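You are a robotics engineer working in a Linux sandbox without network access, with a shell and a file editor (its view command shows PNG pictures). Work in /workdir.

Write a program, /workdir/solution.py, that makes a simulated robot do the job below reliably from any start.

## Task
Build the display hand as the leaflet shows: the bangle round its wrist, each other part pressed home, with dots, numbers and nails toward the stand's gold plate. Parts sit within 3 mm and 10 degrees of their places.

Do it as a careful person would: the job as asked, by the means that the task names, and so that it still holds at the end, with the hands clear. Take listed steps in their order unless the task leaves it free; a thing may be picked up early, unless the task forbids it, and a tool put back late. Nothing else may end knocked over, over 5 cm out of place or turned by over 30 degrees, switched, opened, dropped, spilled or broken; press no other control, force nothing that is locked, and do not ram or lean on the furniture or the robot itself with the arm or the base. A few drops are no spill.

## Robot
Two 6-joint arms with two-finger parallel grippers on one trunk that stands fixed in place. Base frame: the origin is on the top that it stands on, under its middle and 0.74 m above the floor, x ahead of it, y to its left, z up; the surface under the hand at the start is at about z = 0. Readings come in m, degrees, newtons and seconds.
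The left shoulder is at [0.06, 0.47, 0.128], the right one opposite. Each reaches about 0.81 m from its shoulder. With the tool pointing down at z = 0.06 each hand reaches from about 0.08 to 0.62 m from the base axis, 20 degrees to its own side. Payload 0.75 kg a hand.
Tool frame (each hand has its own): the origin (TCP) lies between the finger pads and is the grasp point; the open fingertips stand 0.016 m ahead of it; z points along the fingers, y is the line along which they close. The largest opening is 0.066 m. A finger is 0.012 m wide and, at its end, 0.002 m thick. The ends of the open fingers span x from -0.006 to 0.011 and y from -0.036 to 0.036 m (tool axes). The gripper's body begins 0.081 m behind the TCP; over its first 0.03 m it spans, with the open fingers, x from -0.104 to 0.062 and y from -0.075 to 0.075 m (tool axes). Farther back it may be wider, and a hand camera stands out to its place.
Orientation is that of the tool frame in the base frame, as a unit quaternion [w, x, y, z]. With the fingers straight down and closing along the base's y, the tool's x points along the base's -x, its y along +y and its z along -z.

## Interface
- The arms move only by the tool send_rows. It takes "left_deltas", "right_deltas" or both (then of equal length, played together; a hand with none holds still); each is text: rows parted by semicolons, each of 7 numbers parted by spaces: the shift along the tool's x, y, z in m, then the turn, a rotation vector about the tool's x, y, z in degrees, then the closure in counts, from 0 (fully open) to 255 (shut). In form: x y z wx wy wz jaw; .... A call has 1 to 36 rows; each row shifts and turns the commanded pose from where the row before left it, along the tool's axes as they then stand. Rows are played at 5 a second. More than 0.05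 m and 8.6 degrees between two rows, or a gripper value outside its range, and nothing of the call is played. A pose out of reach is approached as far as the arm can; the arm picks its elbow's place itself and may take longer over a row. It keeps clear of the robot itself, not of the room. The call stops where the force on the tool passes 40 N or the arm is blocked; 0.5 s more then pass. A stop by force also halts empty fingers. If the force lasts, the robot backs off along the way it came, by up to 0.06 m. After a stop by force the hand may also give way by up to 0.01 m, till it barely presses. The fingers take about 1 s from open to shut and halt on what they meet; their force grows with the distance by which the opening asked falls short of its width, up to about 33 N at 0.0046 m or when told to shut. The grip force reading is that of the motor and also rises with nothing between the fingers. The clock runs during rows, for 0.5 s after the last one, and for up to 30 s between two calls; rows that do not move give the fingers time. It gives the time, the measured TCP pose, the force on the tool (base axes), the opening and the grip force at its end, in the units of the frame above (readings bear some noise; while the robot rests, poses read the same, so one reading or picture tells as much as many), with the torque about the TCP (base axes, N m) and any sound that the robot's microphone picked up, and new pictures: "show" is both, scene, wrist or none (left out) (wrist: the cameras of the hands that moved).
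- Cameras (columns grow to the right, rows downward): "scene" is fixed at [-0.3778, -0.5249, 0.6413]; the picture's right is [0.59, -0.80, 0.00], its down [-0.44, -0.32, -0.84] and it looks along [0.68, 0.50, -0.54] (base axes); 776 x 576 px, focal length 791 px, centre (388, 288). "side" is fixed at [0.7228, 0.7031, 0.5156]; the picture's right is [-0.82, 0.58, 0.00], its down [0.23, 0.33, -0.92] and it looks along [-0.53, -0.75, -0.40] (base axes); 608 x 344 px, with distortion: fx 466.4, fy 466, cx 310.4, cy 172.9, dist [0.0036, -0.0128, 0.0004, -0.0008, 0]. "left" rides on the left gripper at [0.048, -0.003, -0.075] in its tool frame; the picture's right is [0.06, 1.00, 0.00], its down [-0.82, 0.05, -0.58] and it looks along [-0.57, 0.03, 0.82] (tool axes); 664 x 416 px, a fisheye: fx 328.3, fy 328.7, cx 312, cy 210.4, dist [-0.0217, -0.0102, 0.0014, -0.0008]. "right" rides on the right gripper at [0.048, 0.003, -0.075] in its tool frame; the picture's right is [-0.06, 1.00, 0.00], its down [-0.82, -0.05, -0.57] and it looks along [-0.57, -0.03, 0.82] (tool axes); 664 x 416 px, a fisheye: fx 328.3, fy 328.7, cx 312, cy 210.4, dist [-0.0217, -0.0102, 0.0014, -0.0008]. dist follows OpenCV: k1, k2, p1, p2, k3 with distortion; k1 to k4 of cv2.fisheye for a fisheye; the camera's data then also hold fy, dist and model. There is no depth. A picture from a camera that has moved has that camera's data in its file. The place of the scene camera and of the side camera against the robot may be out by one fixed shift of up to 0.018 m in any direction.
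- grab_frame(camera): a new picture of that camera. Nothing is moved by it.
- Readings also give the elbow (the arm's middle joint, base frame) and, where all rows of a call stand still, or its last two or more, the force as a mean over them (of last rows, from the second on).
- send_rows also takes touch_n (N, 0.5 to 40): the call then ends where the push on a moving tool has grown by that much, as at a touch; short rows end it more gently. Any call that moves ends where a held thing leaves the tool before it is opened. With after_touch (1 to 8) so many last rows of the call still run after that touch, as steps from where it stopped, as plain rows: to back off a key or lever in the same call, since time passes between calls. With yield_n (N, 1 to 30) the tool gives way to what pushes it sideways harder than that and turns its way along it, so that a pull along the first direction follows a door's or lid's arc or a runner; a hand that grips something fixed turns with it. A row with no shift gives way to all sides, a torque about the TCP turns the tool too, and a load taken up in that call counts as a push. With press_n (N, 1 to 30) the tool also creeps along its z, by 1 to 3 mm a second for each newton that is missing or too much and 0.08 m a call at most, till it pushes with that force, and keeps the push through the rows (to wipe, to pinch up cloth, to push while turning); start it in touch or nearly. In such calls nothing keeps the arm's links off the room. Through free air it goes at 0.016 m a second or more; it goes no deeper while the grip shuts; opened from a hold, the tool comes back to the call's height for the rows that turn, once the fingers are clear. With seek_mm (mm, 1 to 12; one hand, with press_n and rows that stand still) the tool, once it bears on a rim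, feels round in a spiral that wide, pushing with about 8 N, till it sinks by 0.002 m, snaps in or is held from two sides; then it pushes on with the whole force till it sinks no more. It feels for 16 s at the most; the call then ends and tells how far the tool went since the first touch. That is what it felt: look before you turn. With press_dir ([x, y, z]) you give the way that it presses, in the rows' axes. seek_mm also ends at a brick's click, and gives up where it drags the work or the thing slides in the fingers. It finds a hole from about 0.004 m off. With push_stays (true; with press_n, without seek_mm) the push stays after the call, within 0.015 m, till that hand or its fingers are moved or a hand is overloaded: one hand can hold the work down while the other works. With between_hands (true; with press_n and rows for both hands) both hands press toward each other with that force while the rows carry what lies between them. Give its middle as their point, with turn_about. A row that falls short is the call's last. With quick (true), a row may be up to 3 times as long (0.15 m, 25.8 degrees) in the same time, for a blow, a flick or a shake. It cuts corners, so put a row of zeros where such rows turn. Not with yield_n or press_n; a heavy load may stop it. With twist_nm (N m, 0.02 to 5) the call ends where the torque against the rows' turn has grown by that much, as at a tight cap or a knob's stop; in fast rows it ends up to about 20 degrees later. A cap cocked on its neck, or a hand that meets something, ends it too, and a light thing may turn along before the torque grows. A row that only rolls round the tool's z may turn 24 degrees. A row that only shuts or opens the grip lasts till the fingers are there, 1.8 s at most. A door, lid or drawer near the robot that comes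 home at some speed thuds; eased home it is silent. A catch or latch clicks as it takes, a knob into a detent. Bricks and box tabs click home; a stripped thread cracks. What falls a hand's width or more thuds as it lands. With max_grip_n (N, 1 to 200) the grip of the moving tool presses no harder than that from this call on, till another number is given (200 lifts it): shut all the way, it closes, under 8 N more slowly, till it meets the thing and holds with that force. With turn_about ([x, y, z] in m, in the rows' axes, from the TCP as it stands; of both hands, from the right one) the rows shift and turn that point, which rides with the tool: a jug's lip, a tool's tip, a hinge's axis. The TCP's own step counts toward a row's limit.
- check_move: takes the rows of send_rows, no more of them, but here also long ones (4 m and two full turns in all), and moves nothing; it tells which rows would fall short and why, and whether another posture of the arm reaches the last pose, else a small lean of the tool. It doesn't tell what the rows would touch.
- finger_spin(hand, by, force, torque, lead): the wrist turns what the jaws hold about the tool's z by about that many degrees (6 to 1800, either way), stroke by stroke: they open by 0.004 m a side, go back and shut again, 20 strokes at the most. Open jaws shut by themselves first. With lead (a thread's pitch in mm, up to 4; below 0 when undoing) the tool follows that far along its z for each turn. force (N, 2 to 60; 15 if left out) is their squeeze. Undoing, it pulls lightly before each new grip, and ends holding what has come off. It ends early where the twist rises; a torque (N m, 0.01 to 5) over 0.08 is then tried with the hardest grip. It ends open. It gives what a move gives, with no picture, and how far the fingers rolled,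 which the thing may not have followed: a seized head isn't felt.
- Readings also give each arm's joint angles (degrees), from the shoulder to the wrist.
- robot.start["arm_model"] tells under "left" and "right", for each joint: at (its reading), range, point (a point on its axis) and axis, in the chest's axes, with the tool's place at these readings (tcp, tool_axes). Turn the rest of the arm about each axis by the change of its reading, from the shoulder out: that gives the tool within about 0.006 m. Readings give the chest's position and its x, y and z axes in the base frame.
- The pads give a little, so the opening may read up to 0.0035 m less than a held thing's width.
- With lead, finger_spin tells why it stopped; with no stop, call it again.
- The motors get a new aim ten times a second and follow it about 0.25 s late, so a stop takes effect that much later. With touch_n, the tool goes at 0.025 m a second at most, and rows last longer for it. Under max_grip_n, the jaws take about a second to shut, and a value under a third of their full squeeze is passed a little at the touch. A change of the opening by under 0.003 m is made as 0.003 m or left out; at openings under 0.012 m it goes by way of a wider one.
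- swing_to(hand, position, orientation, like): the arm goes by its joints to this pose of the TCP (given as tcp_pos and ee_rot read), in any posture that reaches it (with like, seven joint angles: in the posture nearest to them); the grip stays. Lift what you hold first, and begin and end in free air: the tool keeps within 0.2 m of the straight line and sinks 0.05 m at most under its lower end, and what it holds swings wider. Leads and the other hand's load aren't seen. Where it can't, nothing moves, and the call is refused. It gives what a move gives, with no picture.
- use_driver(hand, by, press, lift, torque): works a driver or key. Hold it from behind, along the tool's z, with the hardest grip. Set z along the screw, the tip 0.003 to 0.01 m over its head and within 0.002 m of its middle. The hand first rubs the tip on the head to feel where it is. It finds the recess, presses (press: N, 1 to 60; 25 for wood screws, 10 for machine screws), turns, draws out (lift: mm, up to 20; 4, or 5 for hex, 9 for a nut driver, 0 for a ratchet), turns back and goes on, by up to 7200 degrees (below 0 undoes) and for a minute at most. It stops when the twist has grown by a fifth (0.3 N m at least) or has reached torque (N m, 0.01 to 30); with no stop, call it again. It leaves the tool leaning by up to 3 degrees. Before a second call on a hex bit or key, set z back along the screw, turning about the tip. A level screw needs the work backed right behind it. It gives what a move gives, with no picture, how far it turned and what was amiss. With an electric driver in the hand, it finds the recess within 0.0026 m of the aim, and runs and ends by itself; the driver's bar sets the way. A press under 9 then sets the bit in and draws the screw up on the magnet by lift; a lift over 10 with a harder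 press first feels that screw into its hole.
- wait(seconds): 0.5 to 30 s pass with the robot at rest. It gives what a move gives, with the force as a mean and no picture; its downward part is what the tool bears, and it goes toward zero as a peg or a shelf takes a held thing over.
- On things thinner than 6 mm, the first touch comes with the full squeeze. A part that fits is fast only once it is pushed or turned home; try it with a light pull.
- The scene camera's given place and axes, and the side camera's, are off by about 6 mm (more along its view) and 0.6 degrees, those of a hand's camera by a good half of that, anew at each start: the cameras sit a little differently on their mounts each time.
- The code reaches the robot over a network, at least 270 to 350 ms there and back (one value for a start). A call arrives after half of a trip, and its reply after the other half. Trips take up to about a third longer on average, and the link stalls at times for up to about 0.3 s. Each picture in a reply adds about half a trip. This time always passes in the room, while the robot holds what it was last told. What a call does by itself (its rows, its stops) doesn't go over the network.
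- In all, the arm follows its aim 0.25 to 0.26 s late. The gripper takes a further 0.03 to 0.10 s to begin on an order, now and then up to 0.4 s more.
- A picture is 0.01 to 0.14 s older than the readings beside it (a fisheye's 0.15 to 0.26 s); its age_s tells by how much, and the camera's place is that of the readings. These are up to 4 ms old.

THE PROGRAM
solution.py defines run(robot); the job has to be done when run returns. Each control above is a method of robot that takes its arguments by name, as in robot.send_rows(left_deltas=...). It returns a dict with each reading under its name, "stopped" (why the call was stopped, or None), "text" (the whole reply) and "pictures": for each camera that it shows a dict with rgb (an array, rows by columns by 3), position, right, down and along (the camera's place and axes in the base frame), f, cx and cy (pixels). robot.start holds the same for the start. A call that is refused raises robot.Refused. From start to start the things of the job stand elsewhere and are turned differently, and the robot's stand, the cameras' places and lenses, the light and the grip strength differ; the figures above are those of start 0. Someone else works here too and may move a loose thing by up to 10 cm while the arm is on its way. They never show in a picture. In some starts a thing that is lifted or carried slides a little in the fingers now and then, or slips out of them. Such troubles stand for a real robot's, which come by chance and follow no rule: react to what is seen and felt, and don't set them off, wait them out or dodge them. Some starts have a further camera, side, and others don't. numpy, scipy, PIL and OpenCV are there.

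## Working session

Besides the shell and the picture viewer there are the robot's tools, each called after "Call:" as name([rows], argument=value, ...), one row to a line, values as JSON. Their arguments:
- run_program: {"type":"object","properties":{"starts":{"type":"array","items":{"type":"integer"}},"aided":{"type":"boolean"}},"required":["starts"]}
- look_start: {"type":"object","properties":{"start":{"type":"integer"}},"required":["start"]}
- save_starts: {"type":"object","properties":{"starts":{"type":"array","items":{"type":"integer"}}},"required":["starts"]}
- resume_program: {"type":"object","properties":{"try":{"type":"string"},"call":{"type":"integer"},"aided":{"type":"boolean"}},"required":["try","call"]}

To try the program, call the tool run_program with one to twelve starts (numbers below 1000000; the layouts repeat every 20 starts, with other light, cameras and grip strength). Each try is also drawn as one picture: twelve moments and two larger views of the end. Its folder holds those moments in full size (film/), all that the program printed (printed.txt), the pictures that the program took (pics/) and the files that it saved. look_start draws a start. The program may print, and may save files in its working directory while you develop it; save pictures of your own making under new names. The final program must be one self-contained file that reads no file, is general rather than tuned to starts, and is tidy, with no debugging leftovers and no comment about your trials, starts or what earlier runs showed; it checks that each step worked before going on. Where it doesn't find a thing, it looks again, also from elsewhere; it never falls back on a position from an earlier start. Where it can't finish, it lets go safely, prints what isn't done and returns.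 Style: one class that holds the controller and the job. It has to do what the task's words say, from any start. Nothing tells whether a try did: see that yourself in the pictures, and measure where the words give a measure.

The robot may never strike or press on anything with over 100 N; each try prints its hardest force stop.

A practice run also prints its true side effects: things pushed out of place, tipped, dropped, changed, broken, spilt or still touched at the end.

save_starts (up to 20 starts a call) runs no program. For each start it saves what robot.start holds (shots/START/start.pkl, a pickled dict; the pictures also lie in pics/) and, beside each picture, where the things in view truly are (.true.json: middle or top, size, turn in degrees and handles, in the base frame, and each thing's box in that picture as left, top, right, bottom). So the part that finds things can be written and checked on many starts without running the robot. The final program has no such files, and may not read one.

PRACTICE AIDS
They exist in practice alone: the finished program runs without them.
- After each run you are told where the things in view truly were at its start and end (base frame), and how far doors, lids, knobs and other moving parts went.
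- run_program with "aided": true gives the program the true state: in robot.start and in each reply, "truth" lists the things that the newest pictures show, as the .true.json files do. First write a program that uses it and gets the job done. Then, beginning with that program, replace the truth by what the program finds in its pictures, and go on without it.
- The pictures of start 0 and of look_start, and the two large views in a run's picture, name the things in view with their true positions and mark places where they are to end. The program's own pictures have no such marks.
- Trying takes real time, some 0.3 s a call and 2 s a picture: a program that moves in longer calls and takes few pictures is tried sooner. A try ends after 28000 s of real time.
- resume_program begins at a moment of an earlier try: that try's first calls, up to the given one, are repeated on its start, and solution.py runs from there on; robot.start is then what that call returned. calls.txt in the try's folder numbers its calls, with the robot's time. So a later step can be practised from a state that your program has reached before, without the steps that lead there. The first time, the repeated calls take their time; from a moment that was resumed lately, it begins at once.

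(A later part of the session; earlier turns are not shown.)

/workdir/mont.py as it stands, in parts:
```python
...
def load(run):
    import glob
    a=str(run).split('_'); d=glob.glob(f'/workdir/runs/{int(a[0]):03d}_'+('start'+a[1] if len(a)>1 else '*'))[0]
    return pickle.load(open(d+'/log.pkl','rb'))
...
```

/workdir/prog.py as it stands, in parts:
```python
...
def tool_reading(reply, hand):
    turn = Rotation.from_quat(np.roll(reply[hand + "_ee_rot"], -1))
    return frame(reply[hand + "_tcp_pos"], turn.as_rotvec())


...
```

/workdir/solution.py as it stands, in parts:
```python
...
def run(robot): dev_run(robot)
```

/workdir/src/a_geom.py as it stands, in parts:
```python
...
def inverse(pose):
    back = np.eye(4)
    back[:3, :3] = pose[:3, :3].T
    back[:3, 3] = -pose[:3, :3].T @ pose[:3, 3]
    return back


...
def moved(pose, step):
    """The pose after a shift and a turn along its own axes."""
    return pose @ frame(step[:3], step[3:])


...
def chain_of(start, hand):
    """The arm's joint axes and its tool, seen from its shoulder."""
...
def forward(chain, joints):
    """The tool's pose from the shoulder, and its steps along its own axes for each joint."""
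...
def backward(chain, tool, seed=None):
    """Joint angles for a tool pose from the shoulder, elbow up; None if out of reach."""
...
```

View /workdir/v/m.png

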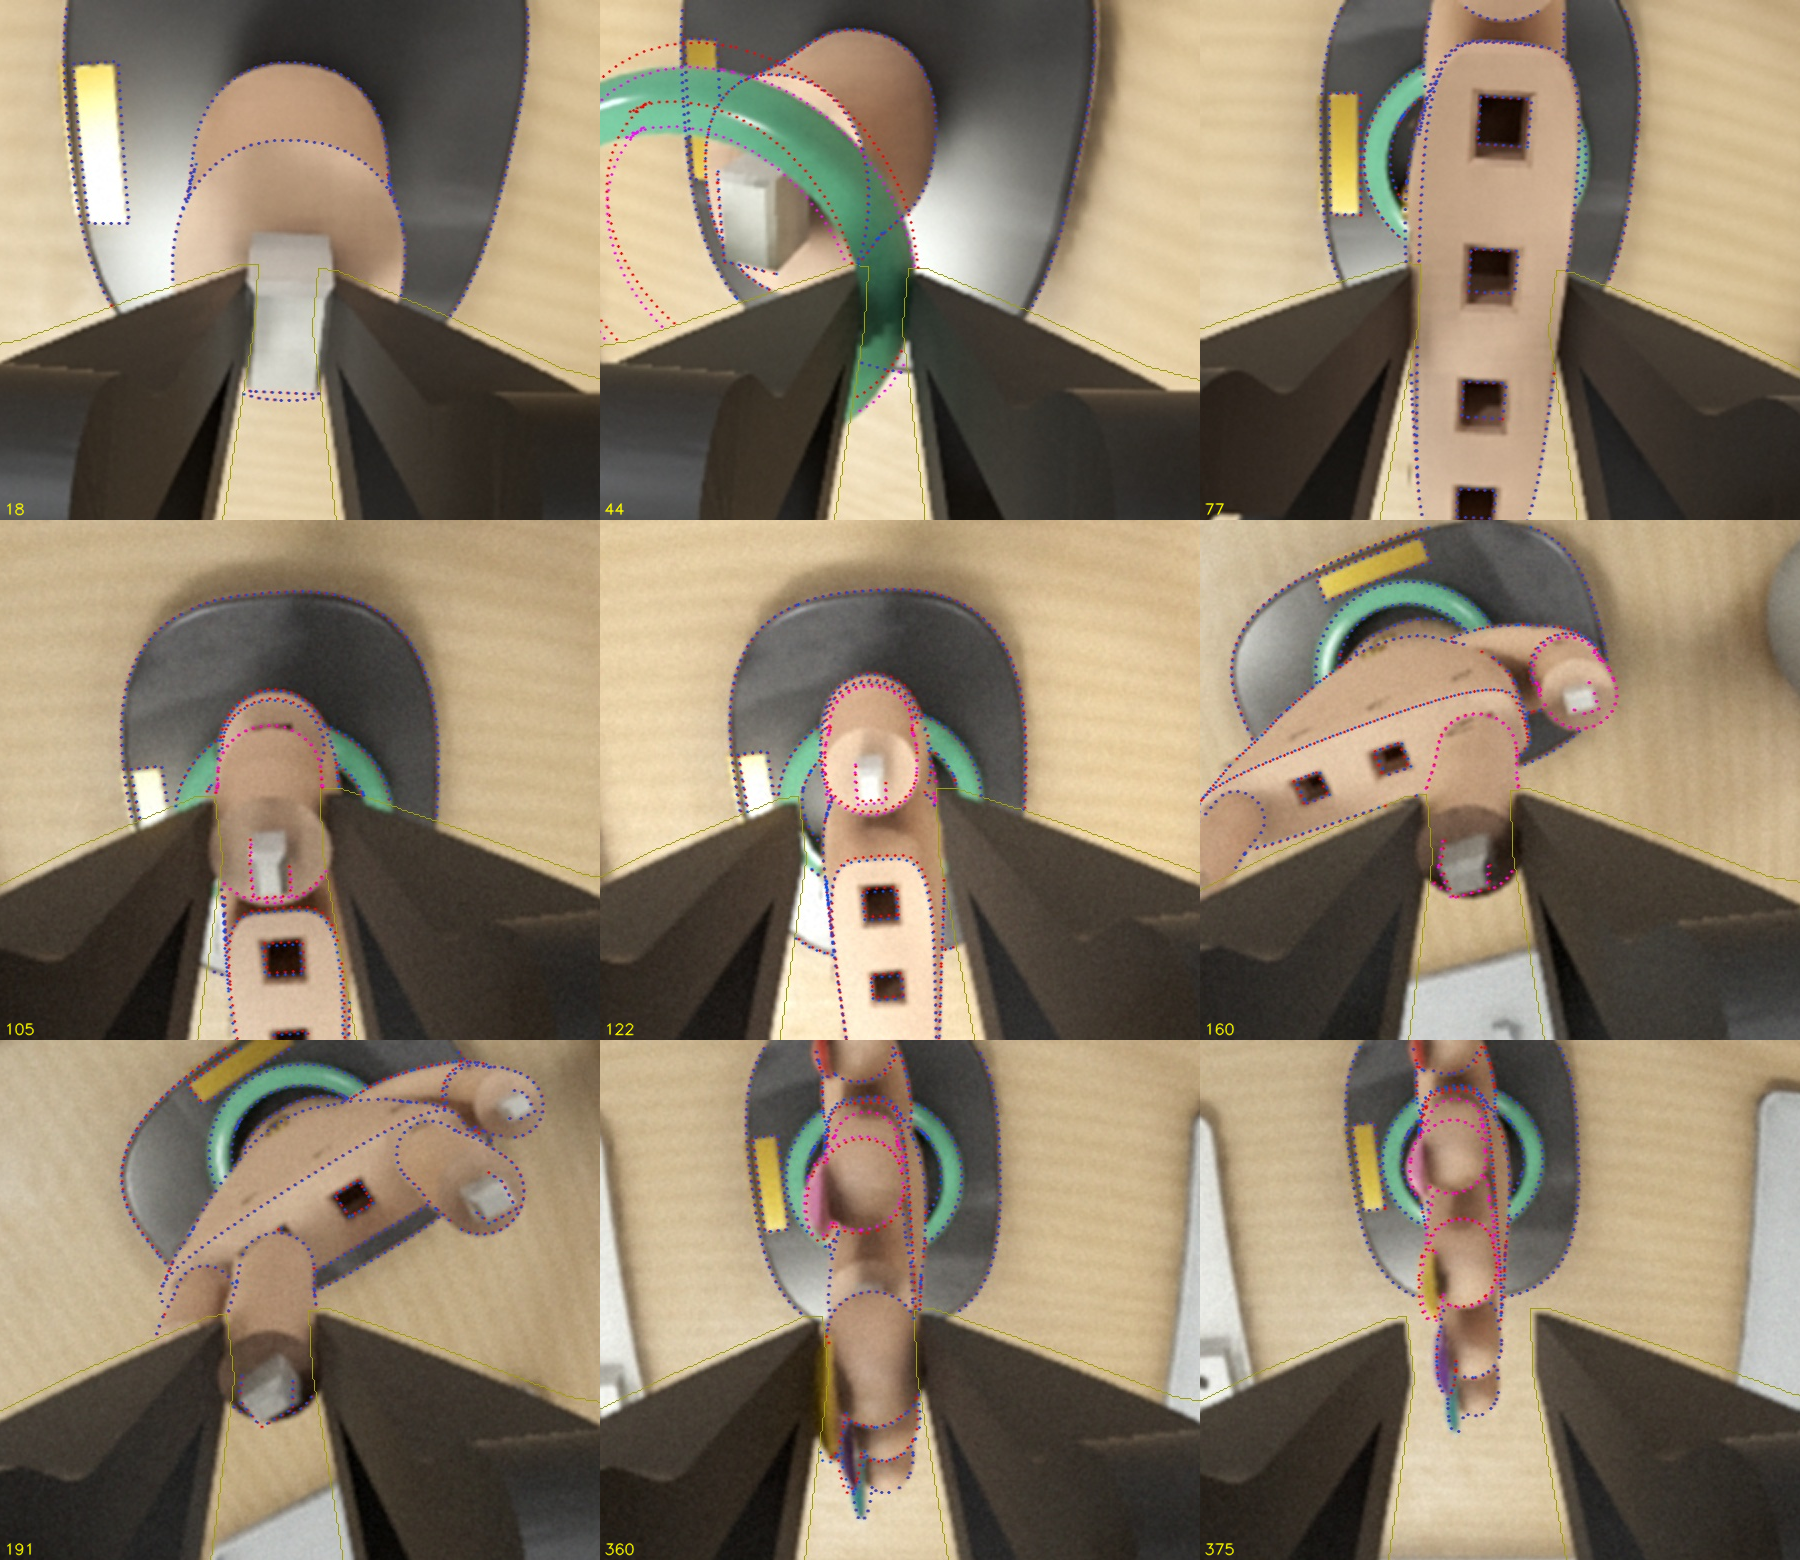

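```bash
cd /workdir && cat > t8.py <<'E'
import sys,pickle; from dbg import *
np.set_printoptions(precision=2,suppress=True,linewidth=200,formatter={'float':lambda x:'%6.2f'%x})
def joint_log(run):
    a=run.split('_'); L=pickle.load(open(f'/workdir/runs/{int(a[0]):03d}_start{a[1]}/log.pkl','rb')); st=L[0][2]
    ch={h:chain_of(st,h) for h in('left','right')}; qc={}; q={h:ch[h].rest for h in ch}; out=[]
    for i,(k,arg,r) in enumerate(L[1:],1):
        if k not in('swing_to','send_rows'): continue
        h=arg.get('hand') or ('left' if 'left_deltas' in arg else 'right'); seq=[qc.get(h,q[h])]
        if k=='swing_to': seq.append(np.array(arg['like'])[JOINTS]*DEG)
        else:
            for row in arg[h+'_deltas'].split(';'):
                v=np.array(row.split(),float); seq.append(backward(ch[h],moved(forward(ch[h],seq[-1])[0],v[:6]*[1,1,1,DEG,DEG,DEG]),seq[-1]))
        q1=backward(ch[h],inverse(ch[h].shoulder)@tool_reading(r,h),np.array(r[h+'_joint angles'])[JOINTS]*DEG)
        out.append(Record(i=i,h=h,seq=np.array(seq)/DEG,q0=q[h]/DEG,q1=q1/DEG,r=r,k=k)); q[h]=q1; qc[h]=q1 if r['stopped'] else seq[-1]
    return out,L
if __name__=='__main__':
    out,L=joint_log(sys.argv[1]); print([k for k in L[27][2]])
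    for o in out:
        if int(sys.argv[2])<=o.i<=int(sys.argv[3]): print(o.i,'%2d'%(len(o.seq)-1),'dqc',o.seq[-1]-o.seq[0],'dq',o.q1-o.q0,'lag',o.seq[-1]-o.q1)
E
python3 t8.py 7_3 183 197; python3 t8.py 7_3 294 308 | tail -n +2;  python3 t8.py 7_5 14 26 | tail -n +2
```

```text
['stopped', 'text', 'time', 'left_tcp_pos', 'left_ee_rot', 'left_wrist_force', 'left_torque', 'left_width', 'left_finger_force', 'left_joint angles', 'left_elbow', 'right_tcp_pos', 'right_ee_rot', 'right_wrist_force', 'right_torque', 'right_width', 'right_finger_force', 'right_joint angles', 'right_elbow', "left joints allow a turn about the tool's z of", 'chest position', 'chest axes', 'heard', 'truth', 'pictures']
183 26 dqc [ 27.81  23.46 -66.09  -0.42  43.94 -66.47] dq [ 27.42  22.30 -66.04  -0.27  44.02 -66.10] lag [  0.27  -0.36  -0.92  -0.16   0.04  -0.15]
185  2 dqc [  0.40   0.76  -1.29  -1.00   0.88  -0.03] dq [  0.38   1.01  -1.66  -0.84   1.12  -0.07] lag [  0.28  -0.61  -0.54  -0.32  -0.19  -0.11]
186  7 dqc [  0.02  -4.80  15.95  -0.10 -11.56  -0.05] dq [ -0.01  -3.19  15.00  -0.02 -11.23  -0.16] lag [  0.31  -2.23   0.41  -0.39  -0.51   0.00]
187  2 dqc [  0.02  -0.45   0.06  -0.08  -0.11   0.00] dq [  0.04  -0.75   0.71  -0.17  -0.56   0.07] lag [  0.29  -1.93  -0.24  -0.30  -0.06  -0.06]
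188  2 dqc [ -0.01   1.54  -1.13   0.26   0.40   0.01] dq [  0.01  -0.01  -0.03  -0.07  -0.05   0.00] lag [  0.27  -0.38  -1.34   0.03   0.39  -0.05]
189  2 dqc [ -0.34   0.08  -0.41   0.09   0.32  -0.03] dq [ -0.01   0.16  -1.01   0.02   0.68  -0.10] lag [ -0.06  -0.46  -0.74   0.10   0.02   0.02]
190  2 dqc [ -0.01  -1.55   1.11   0.07  -0.44  -0.01] dq [ -0.00   0.03  -0.05   0.07   0.11   0.11] lag [ -0.07  -2.05   0.41   0.10  -0.52  -0.10]
192  2 dqc [  0.01   1.58   0.77  -0.47  -0.65   0.14] dq [  0.01   0.06   1.27  -0.04  -1.00   0.00] lag [ -0.07  -0.52  -0.08  -0.33  -0.17   0.03]
193  2 dqc [ -0.01  -1.58  -1.14  -0.01   0.52   0.08] dq [  0.00  -0.14  -0.47  -0.23   0.50   0.12] lag [ -0.09  -1.97  -0.75  -0.12  -0.15  -0.01]
194  2 dqc [ -0.01   1.52   0.90   0.42  -0.34  -0.00] dq [ -0.00   0.11  -0.16   0.16   0.07  -0.13] lag [ -0.10  -0.55   0.30   0.14  -0.56   0.12]
195  2 dqc [ -0.01  -1.48   0.19   0.04  -0.22   0.00] dq [ -0.03  -0.29   1.14   0.11  -1.08  -0.02] lag [ -0.08  -1.75  -0.65   0.07   0.31   0.14]
196  2 dqc [  0.01   1.44  -0.99  -0.45   0.38   0.10] dq [ -0.10   0.22  -0.97  -0.16   0.74   0.13] lag [  0.03  -0.52  -0.67  -0.22  -0.05   0.10]
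197  4 dqc [  0.38  -1.52   2.15   0.42  -1.30   0.03] dq [  0.17  -0.03   1.37   0.22  -1.07   0.21] lag [  0.24  -2.01   0.12  -0.02  -0.28  -0.07]
294 27 dqc [ 36.48  37.62 -87.90   0.36  52.31 -57.66] dq [ 35.85  37.15 -88.34   0.47  52.50 -57.74] lag [  0.22  -0.73  -0.05  -0.24  -0.41  -0.03]
296  2 dqc [  0.57  -1.42   0.99  -0.99  -0.34   0.55] dq [  0.61  -0.12   0.18  -0.92  -0.26   0.27] lag [  0.17  -2.04   0.75  -0.31  -0.50   0.25]
297  4 dqc [  0.01  -1.47   6.49  -0.15  -5.25   0.17] dq [  0.05  -1.31   6.62  -0.16  -5.25   0.38] lag [  0.14  -2.21   0.62  -0.31  -0.50   0.05]
298  2 dqc [ -0.42  -0.26  -0.01  -0.04  -0.02  -0.28] dq [ -0.24   0.09  -0.14   0.07   0.20  -0.23] lag [ -0.04  -2.56   0.75  -0.42  -0.72  -0.00]
299  2 dqc [  0.41  -0.32   0.00  -0.09  -0.15   0.18] dq [  0.11  -0.46   0.22  -0.33  -0.24   0.06] lag [  0.27  -2.42   0.53  -0.18  -0.64   0.12]
300  2 dqc [  0.07  -0.01  -0.77   0.24   0.01   0.02] dq [  0.11  -0.30  -0.24  -0.04  -0.08   0.10] lag [  0.23  -2.13  -0.00   0.10  -0.55   0.03]
301  2 dqc [ -0.01   1.90   0.71   0.17   0.26  -0.14] dq [  0.10   0.33   0.09   0.08   0.09  -0.01] lag [  0.12  -0.57   0.62   0.19  -0.37  -0.10]
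303  2 dqc [ -0.22  -2.10   0.88  -0.41  -1.02  -0.02] dq [ -0.16  -0.15   0.46   0.21  -0.60  -0.36] lag [  0.05  -2.52   1.04  -0.42  -0.79   0.25]
304  2 dqc [  0.33  -0.08   0.32  -0.13  -0.11   0.13] dq [  0.23  -0.18   0.47  -0.51  -0.22   0.15] lag [  0.15  -2.42   0.89  -0.05  -0.68   0.23]
305  2 dqc [ -0.22   1.94  -0.95   0.51   0.37   0.12] dq [ -0.04   0.06  -0.03   0.59   0.03   0.27] lag [ -0.03  -0.54  -0.04  -0.13  -0.34   0.08]
306  2 dqc [ -0.02   0.01   0.01  -0.29   0.02  -0.02] dq [  0.02   0.21   0.01  -0.44   0.01  -0.05] lag [ -0.06  -0.74  -0.03   0.03  -0.33   0.10]
307  2 dqc [ -0.03  -1.91  -0.00   0.10   0.02  -0.03] dq [ -0.01  -0.16  -0.11   0.07   0.06   0.00] lag [ -0.09  -2.48   0.08   0.05  -0.37   0.07]
308  4 dqc [ -0.02  -0.19   2.45   0.07  -1.72  -0.02] dq [ -0.01  -0.57   1.65   0.14  -1.52  -0.01] lag [ -0.10  -2.10   0.88  -0.02  -0.56   0.05]
14 36 dqc [  9.73   6.29 -17.31   9.47  -1.97 -163.01] dq [  9.59   5.05 -17.10   9.39  -1.73 -163.07] lag [  0.19  -0.40  -0.79   0.07  -0.38  -0.23]
15 14 dqc [  1.74  13.67 -16.76   1.31   1.01 -23.57] dq [  1.74  13.40 -16.33   1.28   0.40 -24.14] lag [  0.19  -0.14  -1.22   0.10   0.23   0.34]
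17  2 dqc [ -0.47  -1.88   1.65   0.68  -1.04  -1.10] dq [ -0.07  -0.01   0.38   0.50  -0.46  -0.24] lag [ -0.21  -2.01   0.05   0.28  -0.36  -0.52]
18  2 dqc [ -0.10   1.91   1.48   0.27  -2.11  -0.39] dq [ -0.13   0.08   1.73   0.25  -2.18  -0.38] lag [ -0.18  -0.18  -0.20   0.30  -0.29  -0.53]
19  2 dqc [ -0.01  -1.69  -1.08   0.07   0.01  -0.05] dq [ -0.06   0.02  -0.24   0.32  -0.06  -0.24] lag [ -0.14  -1.90  -1.04   0.05  -0.21  -0.33]
21  2 dqc [ -0.09   1.76   1.33   0.08  -0.54  -0.14] dq [  0.03   0.15   0.50   0.02  -0.65  -0.04] lag [ -0.26  -0.29  -0.21   0.10  -0.10  -0.43]
22  2 dqc [ -0.05  -1.71  -0.91  -0.05   0.43  -0.03] dq [ -0.20  -0.12  -0.07   0.01   0.09  -0.28] lag [ -0.11  -1.87  -1.06   0.05   0.23  -0.18]
23  2 dqc [  0.39   0.01  -0.01  -0.02   0.07   0.70] dq [  0.12   0.02  -0.19  -0.03   0.16   0.15] lag [  0.15  -1.88  -0.88   0.05   0.14   0.37]
24  2 dqc [  0.00  -0.01   0.87  -0.00  -0.36   0.06] dq [ -0.02  -0.04  -0.01   0.09   0.01   0.37] lag [  0.17  -1.85   0.00  -0.04  -0.23   0.06]
25  2 dqc [  0.00   1.62   0.13   0.00  -0.05  -0.60] dq [  0.06   0.01   0.55   0.07  -0.42  -0.50] lag [  0.12  -0.23  -0.42  -0.11   0.15  -0.03]
26  3 dqc [ -0.30   0.36   0.46  -0.06  -0.81   0.27] dq [ -0.04   0.31   0.26  -0.10  -0.56   0.09] lag [ -0.14  -0.18  -0.22  -0.08  -0.10   0.14]
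```

```bash
cd /workdir && ls && cat make.sh && wc -l src/*.py && cat src/a_geom.py src/b_models.py
```

```text
__pycache__
ba.py
ba1.py
ba2.py
ba4.pkl
ba5.pkl
ba6.pkl
crop.py
dbg.py
dev.py
fake.py
jaw.py
kin.py
make.sh
mdl0.py
mdl1.py
mont.py
om.py
pics
prog.py
runs
shots
solution.py
src
start0
t1.py
t2.py
t3.py
t4.py
t5.py
t6.py
t7.py
t8.py
v
vis.py
cd /workdir && cat src/*.py > prog.py
  153 src/a_geom.py
  198 src/b_models.py
  192 src/c_vision.py
   24 src/d_misc.py
  363 src/e_core.py
  150 src/f_job.py
   25 src/g_main.py
 1105 total
"""Builds the display hand: wrist, bangle and palm with the left arm, fingers and nails with the right.

The outlines of the parts and of the jaws are matched in the hand cameras' pictures. One Kalman
filter holds where every part is and how each arm's readings differ from where it truly stands.
"""
from itertools import product
from types import SimpleNamespace as Record

import cv2
import numpy as np
from scipy.ndimage import gaussian_filter1d, uniform_filter1d
from scipy.spatial import ConvexHull
from scipy.spatial.transform import Rotation

MM = 0.001
DEG = np.pi / 180


# ---------------------------------------------------------------- rigid motions

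def frame(shift=(0, 0, 0), turn=(0, 0, 0)):
    pose = np.eye(4)
    pose[:3, :3] = cv2.Rodrigues(np.array(turn, float))[0]
    pose[:3, 3] = shift
    return pose


def from_axes(axes, position):
    return frame(position, Rotation.from_matrix(np.array(axes).T).as_rotvec())


def upright(x, y, z, yaw=0.0):
    return frame((x, y, z), (0, 0, yaw))


def pointing(azimuth, tilt=0.0, roll=0.0):
    """A tool that points down, its camera looking toward the azimuth, its tip swung ahead by tilt."""
    return (frame(turn=(0, 0, azimuth)) @ frame(turn=(roll, 0, 0))
            @ frame(turn=(0, np.pi - tilt, 0)))


def inverse(pose):
    back = np.eye(4)
    back[:3, :3] = pose[:3, :3].T
    back[:3, 3] = -pose[:3, :3].T @ pose[:3, 3]
    return back


def apply(pose, points):
    return np.asarray(points) @ pose[:3, :3].T + pose[:3, 3]


def moved(pose, step):
    """The pose after a shift and a turn along its own axes."""
    return pose @ frame(step[:3], step[3:])


def step_to(start, end):
    between = inverse(start) @ end
    return np.r_[between[:3, 3], cv2.Rodrigues(between[:3, :3])[0].ravel()]


def shifted(pose, shift):
    return frame(shift) @ pose


def adjoint(pose):
    turn, (x, y, z) = pose[:3, :3], pose[:3, 3]
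    result = np.zeros((6, 6))
    result[:3, :3] = result[3:, 3:] = turn
    result[:3, 3:] = np.array([[0, -z, y], [z, 0, -x], [-y, x, 0]]) @ turn
    return result


def yaw_of(pose):
    return np.arctan2(pose[1, 0], pose[0, 0])


def wrapped(angle, period=2 * np.pi):
    return (angle + period / 2) % period - period / 2


def unit(vectors):
    return vectors / np.maximum(np.linalg.norm(vectors, axis=-1, keepdims=True), 1e-12)


def doubt(*sigmas):
    """A pose's covariance from three deviations in mm and three in degrees."""
    return np.diag(np.square(np.array(sigmas) * ([MM] * 3 + [DEG] * 3)))


# ---------------------------------------------------------------- the arms

JOINTS = [0, 1, 3, 4, 5, 6]
STIFFNESS = np.array([43.0, 265.0, 227.0, 10.0, 37.0, 10.0])  # N m per radian
LAG_RISING = np.array([0.17, -0.2, 0.1, 0.27, 0.1, 0.3]) * DEG  # command less reading
LAG_FALLING = np.array([-0.17, -1.35, -0.95, -0.27, -0.3, -0.3]) * DEG
JOINT_ERROR = np.array([1.0, 0.7, 0.7, 3.0, 2.5, 3.0]) * DEG  # of the readings
OPENING = 0.066


def chain_of(start, hand):
    """The arm's joint axes and its tool, seen from its shoulder."""
    model = start["arm_model"][hand]
    chest = from_axes(start["chest axes"], start["chest position"])
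    points = apply(chest, np.array(model["point"])[JOINTS])
    shoulder = frame(points[1])
    return Record(
        shoulder=shoulder, points=points - points[1],
        axes=unit(np.array(model["axis"])[JOINTS] @ chest[:3, :3].T),
        rest=np.array(model["at"])[JOINTS] * DEG, limits=np.array(model["range"])[JOINTS] * DEG,
        tool=inverse(shoulder) @ chest @ from_axes(model["tool_axes"], model["tcp"]))


def forward(chain, joints):
    """The tool's pose from the shoulder, and its steps along its own axes for each joint."""
    link = np.eye(4)
    points, axes = [], []
    for point, axis, angle in zip(chain.points, chain.axes, joints - chain.rest):
        points.append(apply(link, point))
        axes.append(link[:3, :3] @ axis)
        hinge = frame(turn=axis * angle)
        hinge[:3, 3] = point - hinge[:3, :3] @ point
        link = link @ hinge
    tool = link @ chain.tool
    rates = np.cross(axes, tool[:3, 3] - np.array(points))
    return tool, np.r_[(rates @ tool[:3, :3]).T, (np.array(axes) @ tool[:3, :3]).T]


def backward(chain, tool, seed=None):
    """Joint angles for a tool pose from the shoulder, elbow up; None if out of reach."""
    joints = seed
    if seed is None:
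        wrist = apply(tool, (0, 0, -0.2))
        joints = np.array([-np.arctan2(wrist[1], wrist[0]), 0.2, 1.4, 0, 1.4, 0])
        joints[5] = step_to(forward(chain, joints)[0], tool)[5]
    for _ in range(14):
        pose, rates = forward(chain, joints)
        miss = step_to(pose, tool)
        if np.abs(miss).max() < 2e-5:
            return joints if seed is not None else np.r_[joints[:5], wrapped(joints[5])]
        change = np.linalg.solve(rates.T @ rates + 1e-7 * np.eye(6), rates.T @ miss)
        joints = joints + change / max(1.0, np.abs(change).max() / 0.5)
    return None


def allowed(chain, joints):
    """Away from the joints' stops, from a straight elbow and from a straight wrist."""
    return (joints is not None and joints[2] > 24 * DEG and joints[4] > 15 * DEG
            and np.all(joints > chain.limits[:, 0] + 5 * DEG)
            and np.all(joints < chain.limits[:, 1] - 5 * DEG))


# ---------------------------------------------------------------- shapes, in mm
# Every part has its origin on its seat, z up, its front toward -y and the thumb's side toward -x.

# How an edge shows, going outward: the weight of any change, then of more light, warmth and red.
CUES = np.array([[1, 0, 0, 0], [0, 1, 0, 0], [0, -1, 0, 0], [0, 0, 1, 0], [0, 0, -1, 0],
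                 [0, 0, 0.7, 0.7], [0.5, 0, -0.5, -0.5]])
ANY, DARK, BRIGHT, PALE, WARM, GREEN, SKIN = range(7)
UNSEEN = -1

# A finger's length, its radii from foot to top, its nail tip's radius and its socket on the palm.
DIGITS = {
    "thumb": (30, (9.34, 8.91, 9.18, 8.47), 8.3, (-56, 0, 46)),
    "little": (34, (7.03, 6.74, 6.92, 6.41), 6.33, (31.5, 0, 84)),
    "index": (44, (7.95, 7.64, 7.96, 7.37), 7.22, (-31.5, 0, 84)),
    "ring": (50, (7.78, 7.42, 7.68, 7.06), 6.96, (10.5, 0, 84)),
    "middle": (57, (8.29, 7.96, 8.17, 7.56), 7.35, (-10.5, 0, 84)),
}


def oval(z, a, b=None, power=2.0, x=0.0, y=0.0, corners=32):
    angle = np.arange(corners) * 2 * np.pi / corners
    circle = np.c_[np.cos(angle), np.sin(angle)]
    flat = np.sign(circle) * np.abs(circle) ** (2 / power) * (a, b or a) + (x, y)
    return np.c_[flat, np.full(corners, z)]


def oblong(z, a, b=None, x=0.0, y=0.0):
    flat = np.array([[1, 1], [-1, 1], [-1, -1], [1, -1]]) * (a, b or a) + (x, y)
    return np.c_[flat, np.full(4, z)]


def hull_of(points):
    planes = ConvexHull(points, qhull_options="QJ").equations
    middle = (points.min(0) + points.max(0)) / 2
    return Record(planes=planes[np.unique(planes.round(3), axis=0, return_index=True)[1]],
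                  corners=points, middle=middle,
                  radius=np.linalg.norm(points - middle, axis=1).max())


def loft(rings, cue, top=UNSEEN, foot=None, closed=False):
    """The mesh edges of a body skinned over a stack of rings; cue tells how its outline shows."""
    rings = np.array(rings, float) * MM
    size = rings.shape[1]
    ahead = np.roll(rings, -1, 1)
    faces = unit(np.cross(ahead[1:] - rings[:-1], rings[1:] - ahead[:-1]))
    lid = np.tile([0.0, 0.0, 1.0], (1, size, 1))
    bands = np.r_[faces[-1:], faces, faces[:1]] if closed else np.r_[-lid, faces, lid]
    start, end, one, other = (np.concatenate(pair).reshape(-1, 3) for pair in (
        (rings, rings[:-1]), (ahead, rings[1:]), (bands[:-1], np.roll(faces, 1, 1)),
        (bands[1:], faces)))
    outline, crease = np.full(len(start), cue), np.full(len(start), UNSEEN)
    outline[:size] = cue if foot is None else foot
    crease[(len(rings) - 1) * size:len(rings) * size] = top
    return Record(start=start, end=end, one=one, other=other, out=one + other, outline=outline,
                  crease=crease, hull=None if closed else hull_of(rings.reshape(-1, 3)))


def lines(start, end, out, facing, cue):
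    """Edges drawn on a face, seen from the side that it is facing."""
    count = len(start)
    facing = np.tile(np.array(facing, float), (count, 1))
    return Record(start=np.array(start) * MM, end=np.array(end) * MM, one=facing, other=facing,
                  out=np.array(out, float), outline=np.full(count, UNSEEN),
                  crease=np.full(count, cue), hull=None)


def patch(ring, cue):
    ahead = np.roll(ring, -1, 0)
    return lines(ring, ahead, np.cross(ahead - ring, (0, 0, 1)), (0, 0, 1), cue)


def big_peg(z):
    peg = loft([oblong(z, 10.16, 6.15), oblong(z + 14.3, 10.16, 6.15), oblong(z + 16, 8.9, 5.1)],
               BRIGHT, foot=UNSEEN)
    peg.outline[12:16] = UNSEEN
    return peg


def shape_of(*pieces):
    shape = Record(**{key: np.concatenate([getattr(piece, key) for piece in pieces]) for key in
                      ("start", "end", "one", "other", "out", "outline", "crease")})
    shape.piece = np.concatenate([np.full(len(p.start), i) for i, p in enumerate(pieces)])
    shape.hulls = {i: piece.hull for i, piece in enumerate(pieces) if piece.hull}
    points = np.concatenate([shape.start + share * (shape.end - shape.start)
                             for share in (0, 0.25, 0.5, 0.75)])
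    shape.cloud = points[np.unique((points / (3 * MM)).round(), axis=0, return_index=True)[1]]
    return shape


def stand_shape():
    body = [oval(z, 78.4 - inset, 56 - inset, 2.95, corners=64)
            for z, inset in ((0, 0.8), (15.4, 0), (17, 1.5), (18, 4))]
    return shape_of(loft(body, DARK), big_peg(18), patch(oblong(18.15, 22.5, 5.6, y=-46.8), WARM))


def wrist_shape():
    body = [oval(z, a, b, 2.25, corners=40)
            for z, a, b in ((0, 27.8, 20.95), (20, 25.95, 19.2), (40, 26.2, 19.1))]
    return shape_of(loft(body, SKIN, top=BRIGHT), big_peg(40))


def bangle_shape():
    rings = [oval(6 + 6.1 * np.sin(a), 33.85 + 4.37 * np.cos(a) - 2.49 * np.sin(a) ** 2, corners=40)
             for a in np.linspace(-np.pi, np.pi, 13)]
    return shape_of(loft(rings, GREEN, closed=True))


def palm_shape():
    body = [oval(z, a, b, power, corners=40) for z, a, b, power in (
        (0, 25.7, 19, 2.33), (10, 29.4, 18.8, 2.33), (22, 34.8, 17.7, 2.57), (36, 38.7, 16, 2.81),
        (50, 41.1, 14.35, 2.81), (66, 42, 12.5, 3.8), (84, 42, 10.2, 4.74))]
    ball = [oval(z, a, b, x=x) for z, a, b, x in (
        (12, 14.2, 14.2, -27.1), (20, 16.5, 15, -35), (28, 17, 14, -43.2), (37, 13.9, 11.9, -52.1),
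        (46, 10.3, 10.3, -56))]
    sockets = [patch(oblong(z - 0.5, 3.2, x=x), DARK) for *_, (x, _, z) in DIGITS.values()]
    return shape_of(loft(body, SKIN, top=ANY), loft(ball, SKIN, top=ANY), *sockets)


def finger_shape(length, radii):
    body = [oval(length * k / 3, radius) for k, radius in enumerate(radii)]
    return shape_of(loft(body, SKIN),
                    loft([oblong(length, 2.55), oblong(length + 8, 2.5)], PALE, foot=UNSEEN),
                    loft([oblong(-11, 2.8), oblong(0, 2.8)], UNSEEN))


def nail_shape(radius):
    body = [oval(0, radius - 0.1)] + [oval(12.3 + 10.5 * np.sin(a), radius * np.cos(a))
                                      for a in np.linspace(0, 1.5, 7)]
    plate = [oval(z, radius * wide, 2.05 * thick, y=1.5 - radius, corners=16) for z, wide, thick in
             zip(np.linspace(8.4, 34, 5), (0.41, 0.79, 0.74, 0.58, 0.05), (0.6, 1, 1, 0.8, 0.2))]
    return shape_of(loft(body, SKIN), loft(plate, ANY))


# The gripper in its tool frame. A jaw's sections: z, then x from and to, y from and to past the opening.
JAW = ((15.9, -2.8, 6.9, 0, 1.8), (-10, -12.3, 12.1, 2.6, 13.3), (-40, -23.3, 20, 5.7, 27),
       (-81, -30, 30, 5.7, 35))
PINCH = np.array([2.0, 0.0, 13.0]) * MM


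def jaw_edges(width):
    """Tip, inner and outer edge of both jaws, as the hand's camera sees them."""
    half = width / MM / 2
    start = np.array([[5, half, 15.9], [-3.4, half + 0.2, 14.2], [11.3, half + 11.5, -6.1]])
    end = np.array([[-0.8, half, 15.9], [-21.2, half + 5.1, -34.4], [7.2, half + 2.4, 14.6]])
    out = np.array([[0, -1, 0], [0, -1, 0], [1, 1, 1]])
    return shape_of(*(lines(start * flip, end * flip, out * flip, (0, 0, 0), DARK)
                      for flip in ((1, 1, 1), (1, -1, 1))))


def jaw_shadow(width, side):
    """A jaw's outline with a rim round it, for leaving it out of the picture."""
    corners = np.array([[-30, 6.6, -62], [-3.2, -0.6, 16.5], [7.6, -0.6, 16.5], [7.6, 2.2, 16.5],
                        [12.8, 14, -9.5], [14, 24, -23], [20, 90, -52], [-10, 90, -90]])
    return (corners + (0, width / MM / 2, 0)) * (1, side, 1) * MM


def gripper_hulls(width):
    half = width / MM / 2
    jaw = np.array([(x, half + y, z) for z, *span in JAW for x in span[:2] for y in span[2:]])
    boxes = [np.array(list(product(*span)), float) for span in (
        ((-104, 62), (-75, 75), (-170, -81)), ((30, 70), (-25, 25), (-90, -62)))]
    return [hull_of(points * MM) for points in (jaw, jaw * (1, -1, 1), *boxes)]


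def part_list():
    """Each part's shape, what it goes on and where, how deep its joint is and how it is pinched."""
    parts = {"stand": Record(kind="stand", shape=stand_shape())}

    def add(name, kind, shape, host, seat, depth, pinches, width):
        parts[name] = Record(kind=kind, shape=shape, host=host, seat=frame(np.array(seat) * MM),
                             depth=depth * MM, pinches=np.array(pinches) * MM, width=width * MM)

    add("wrist", "wrist", wrist_shape(), "stand", (0, 0, 18), 16, [(0, 0, 46.5)], 12.3)
    add("bangle", "bangle", bangle_shape(), "stand", (0, 0, 18), 56,
        [(0, 33.85, 8.3), (0, -33.85, 8.3)], 8.7)
    add("palm", "palm", palm_shape(), "wrist", (0, 0, 40), 16, [(0, 0, 74)], 24)
    for name, (length, radii, _, socket) in DIGITS.items():
        add(name, "finger", finger_shape(length, radii), "palm", socket, 11, [(0, 0, length - 5)],
            2 * radii[3] + 0.5)
    for name, (length, _, radius, _) in DIGITS.items():
        add(name + " nail", "nail", nail_shape(radius), name, (0, 0, length), 8, [(0, 0, 9.5)],
            2 * radius)
    return parts


def grasps_of(part):
    """The poses that the jaws may take on a part, each with how awkward it is."""
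    tilts, rolls = (0, 10, 18, 26, 34), (0,)
    azimuths = range(0, 360, 15) if part.kind in ("finger", "nail") else (0, 180)
    if part.kind == "palm":
        rolls = (0, -7, 7)
    for pinch, azimuth, tilt, roll in product(part.pinches, azimuths, tilts, rolls):
        awkward = ((tilt - 5) / 20) ** 2 + abs(roll) / 3
        if part.kind == "bangle":
            roll = -20 * np.sign(pinch[1]) * np.cos(azimuth * DEG)
        yield awkward, frame(pinch) @ pointing(azimuth * DEG, tilt * DEG, roll * DEG) @ frame(-PINCH)
```

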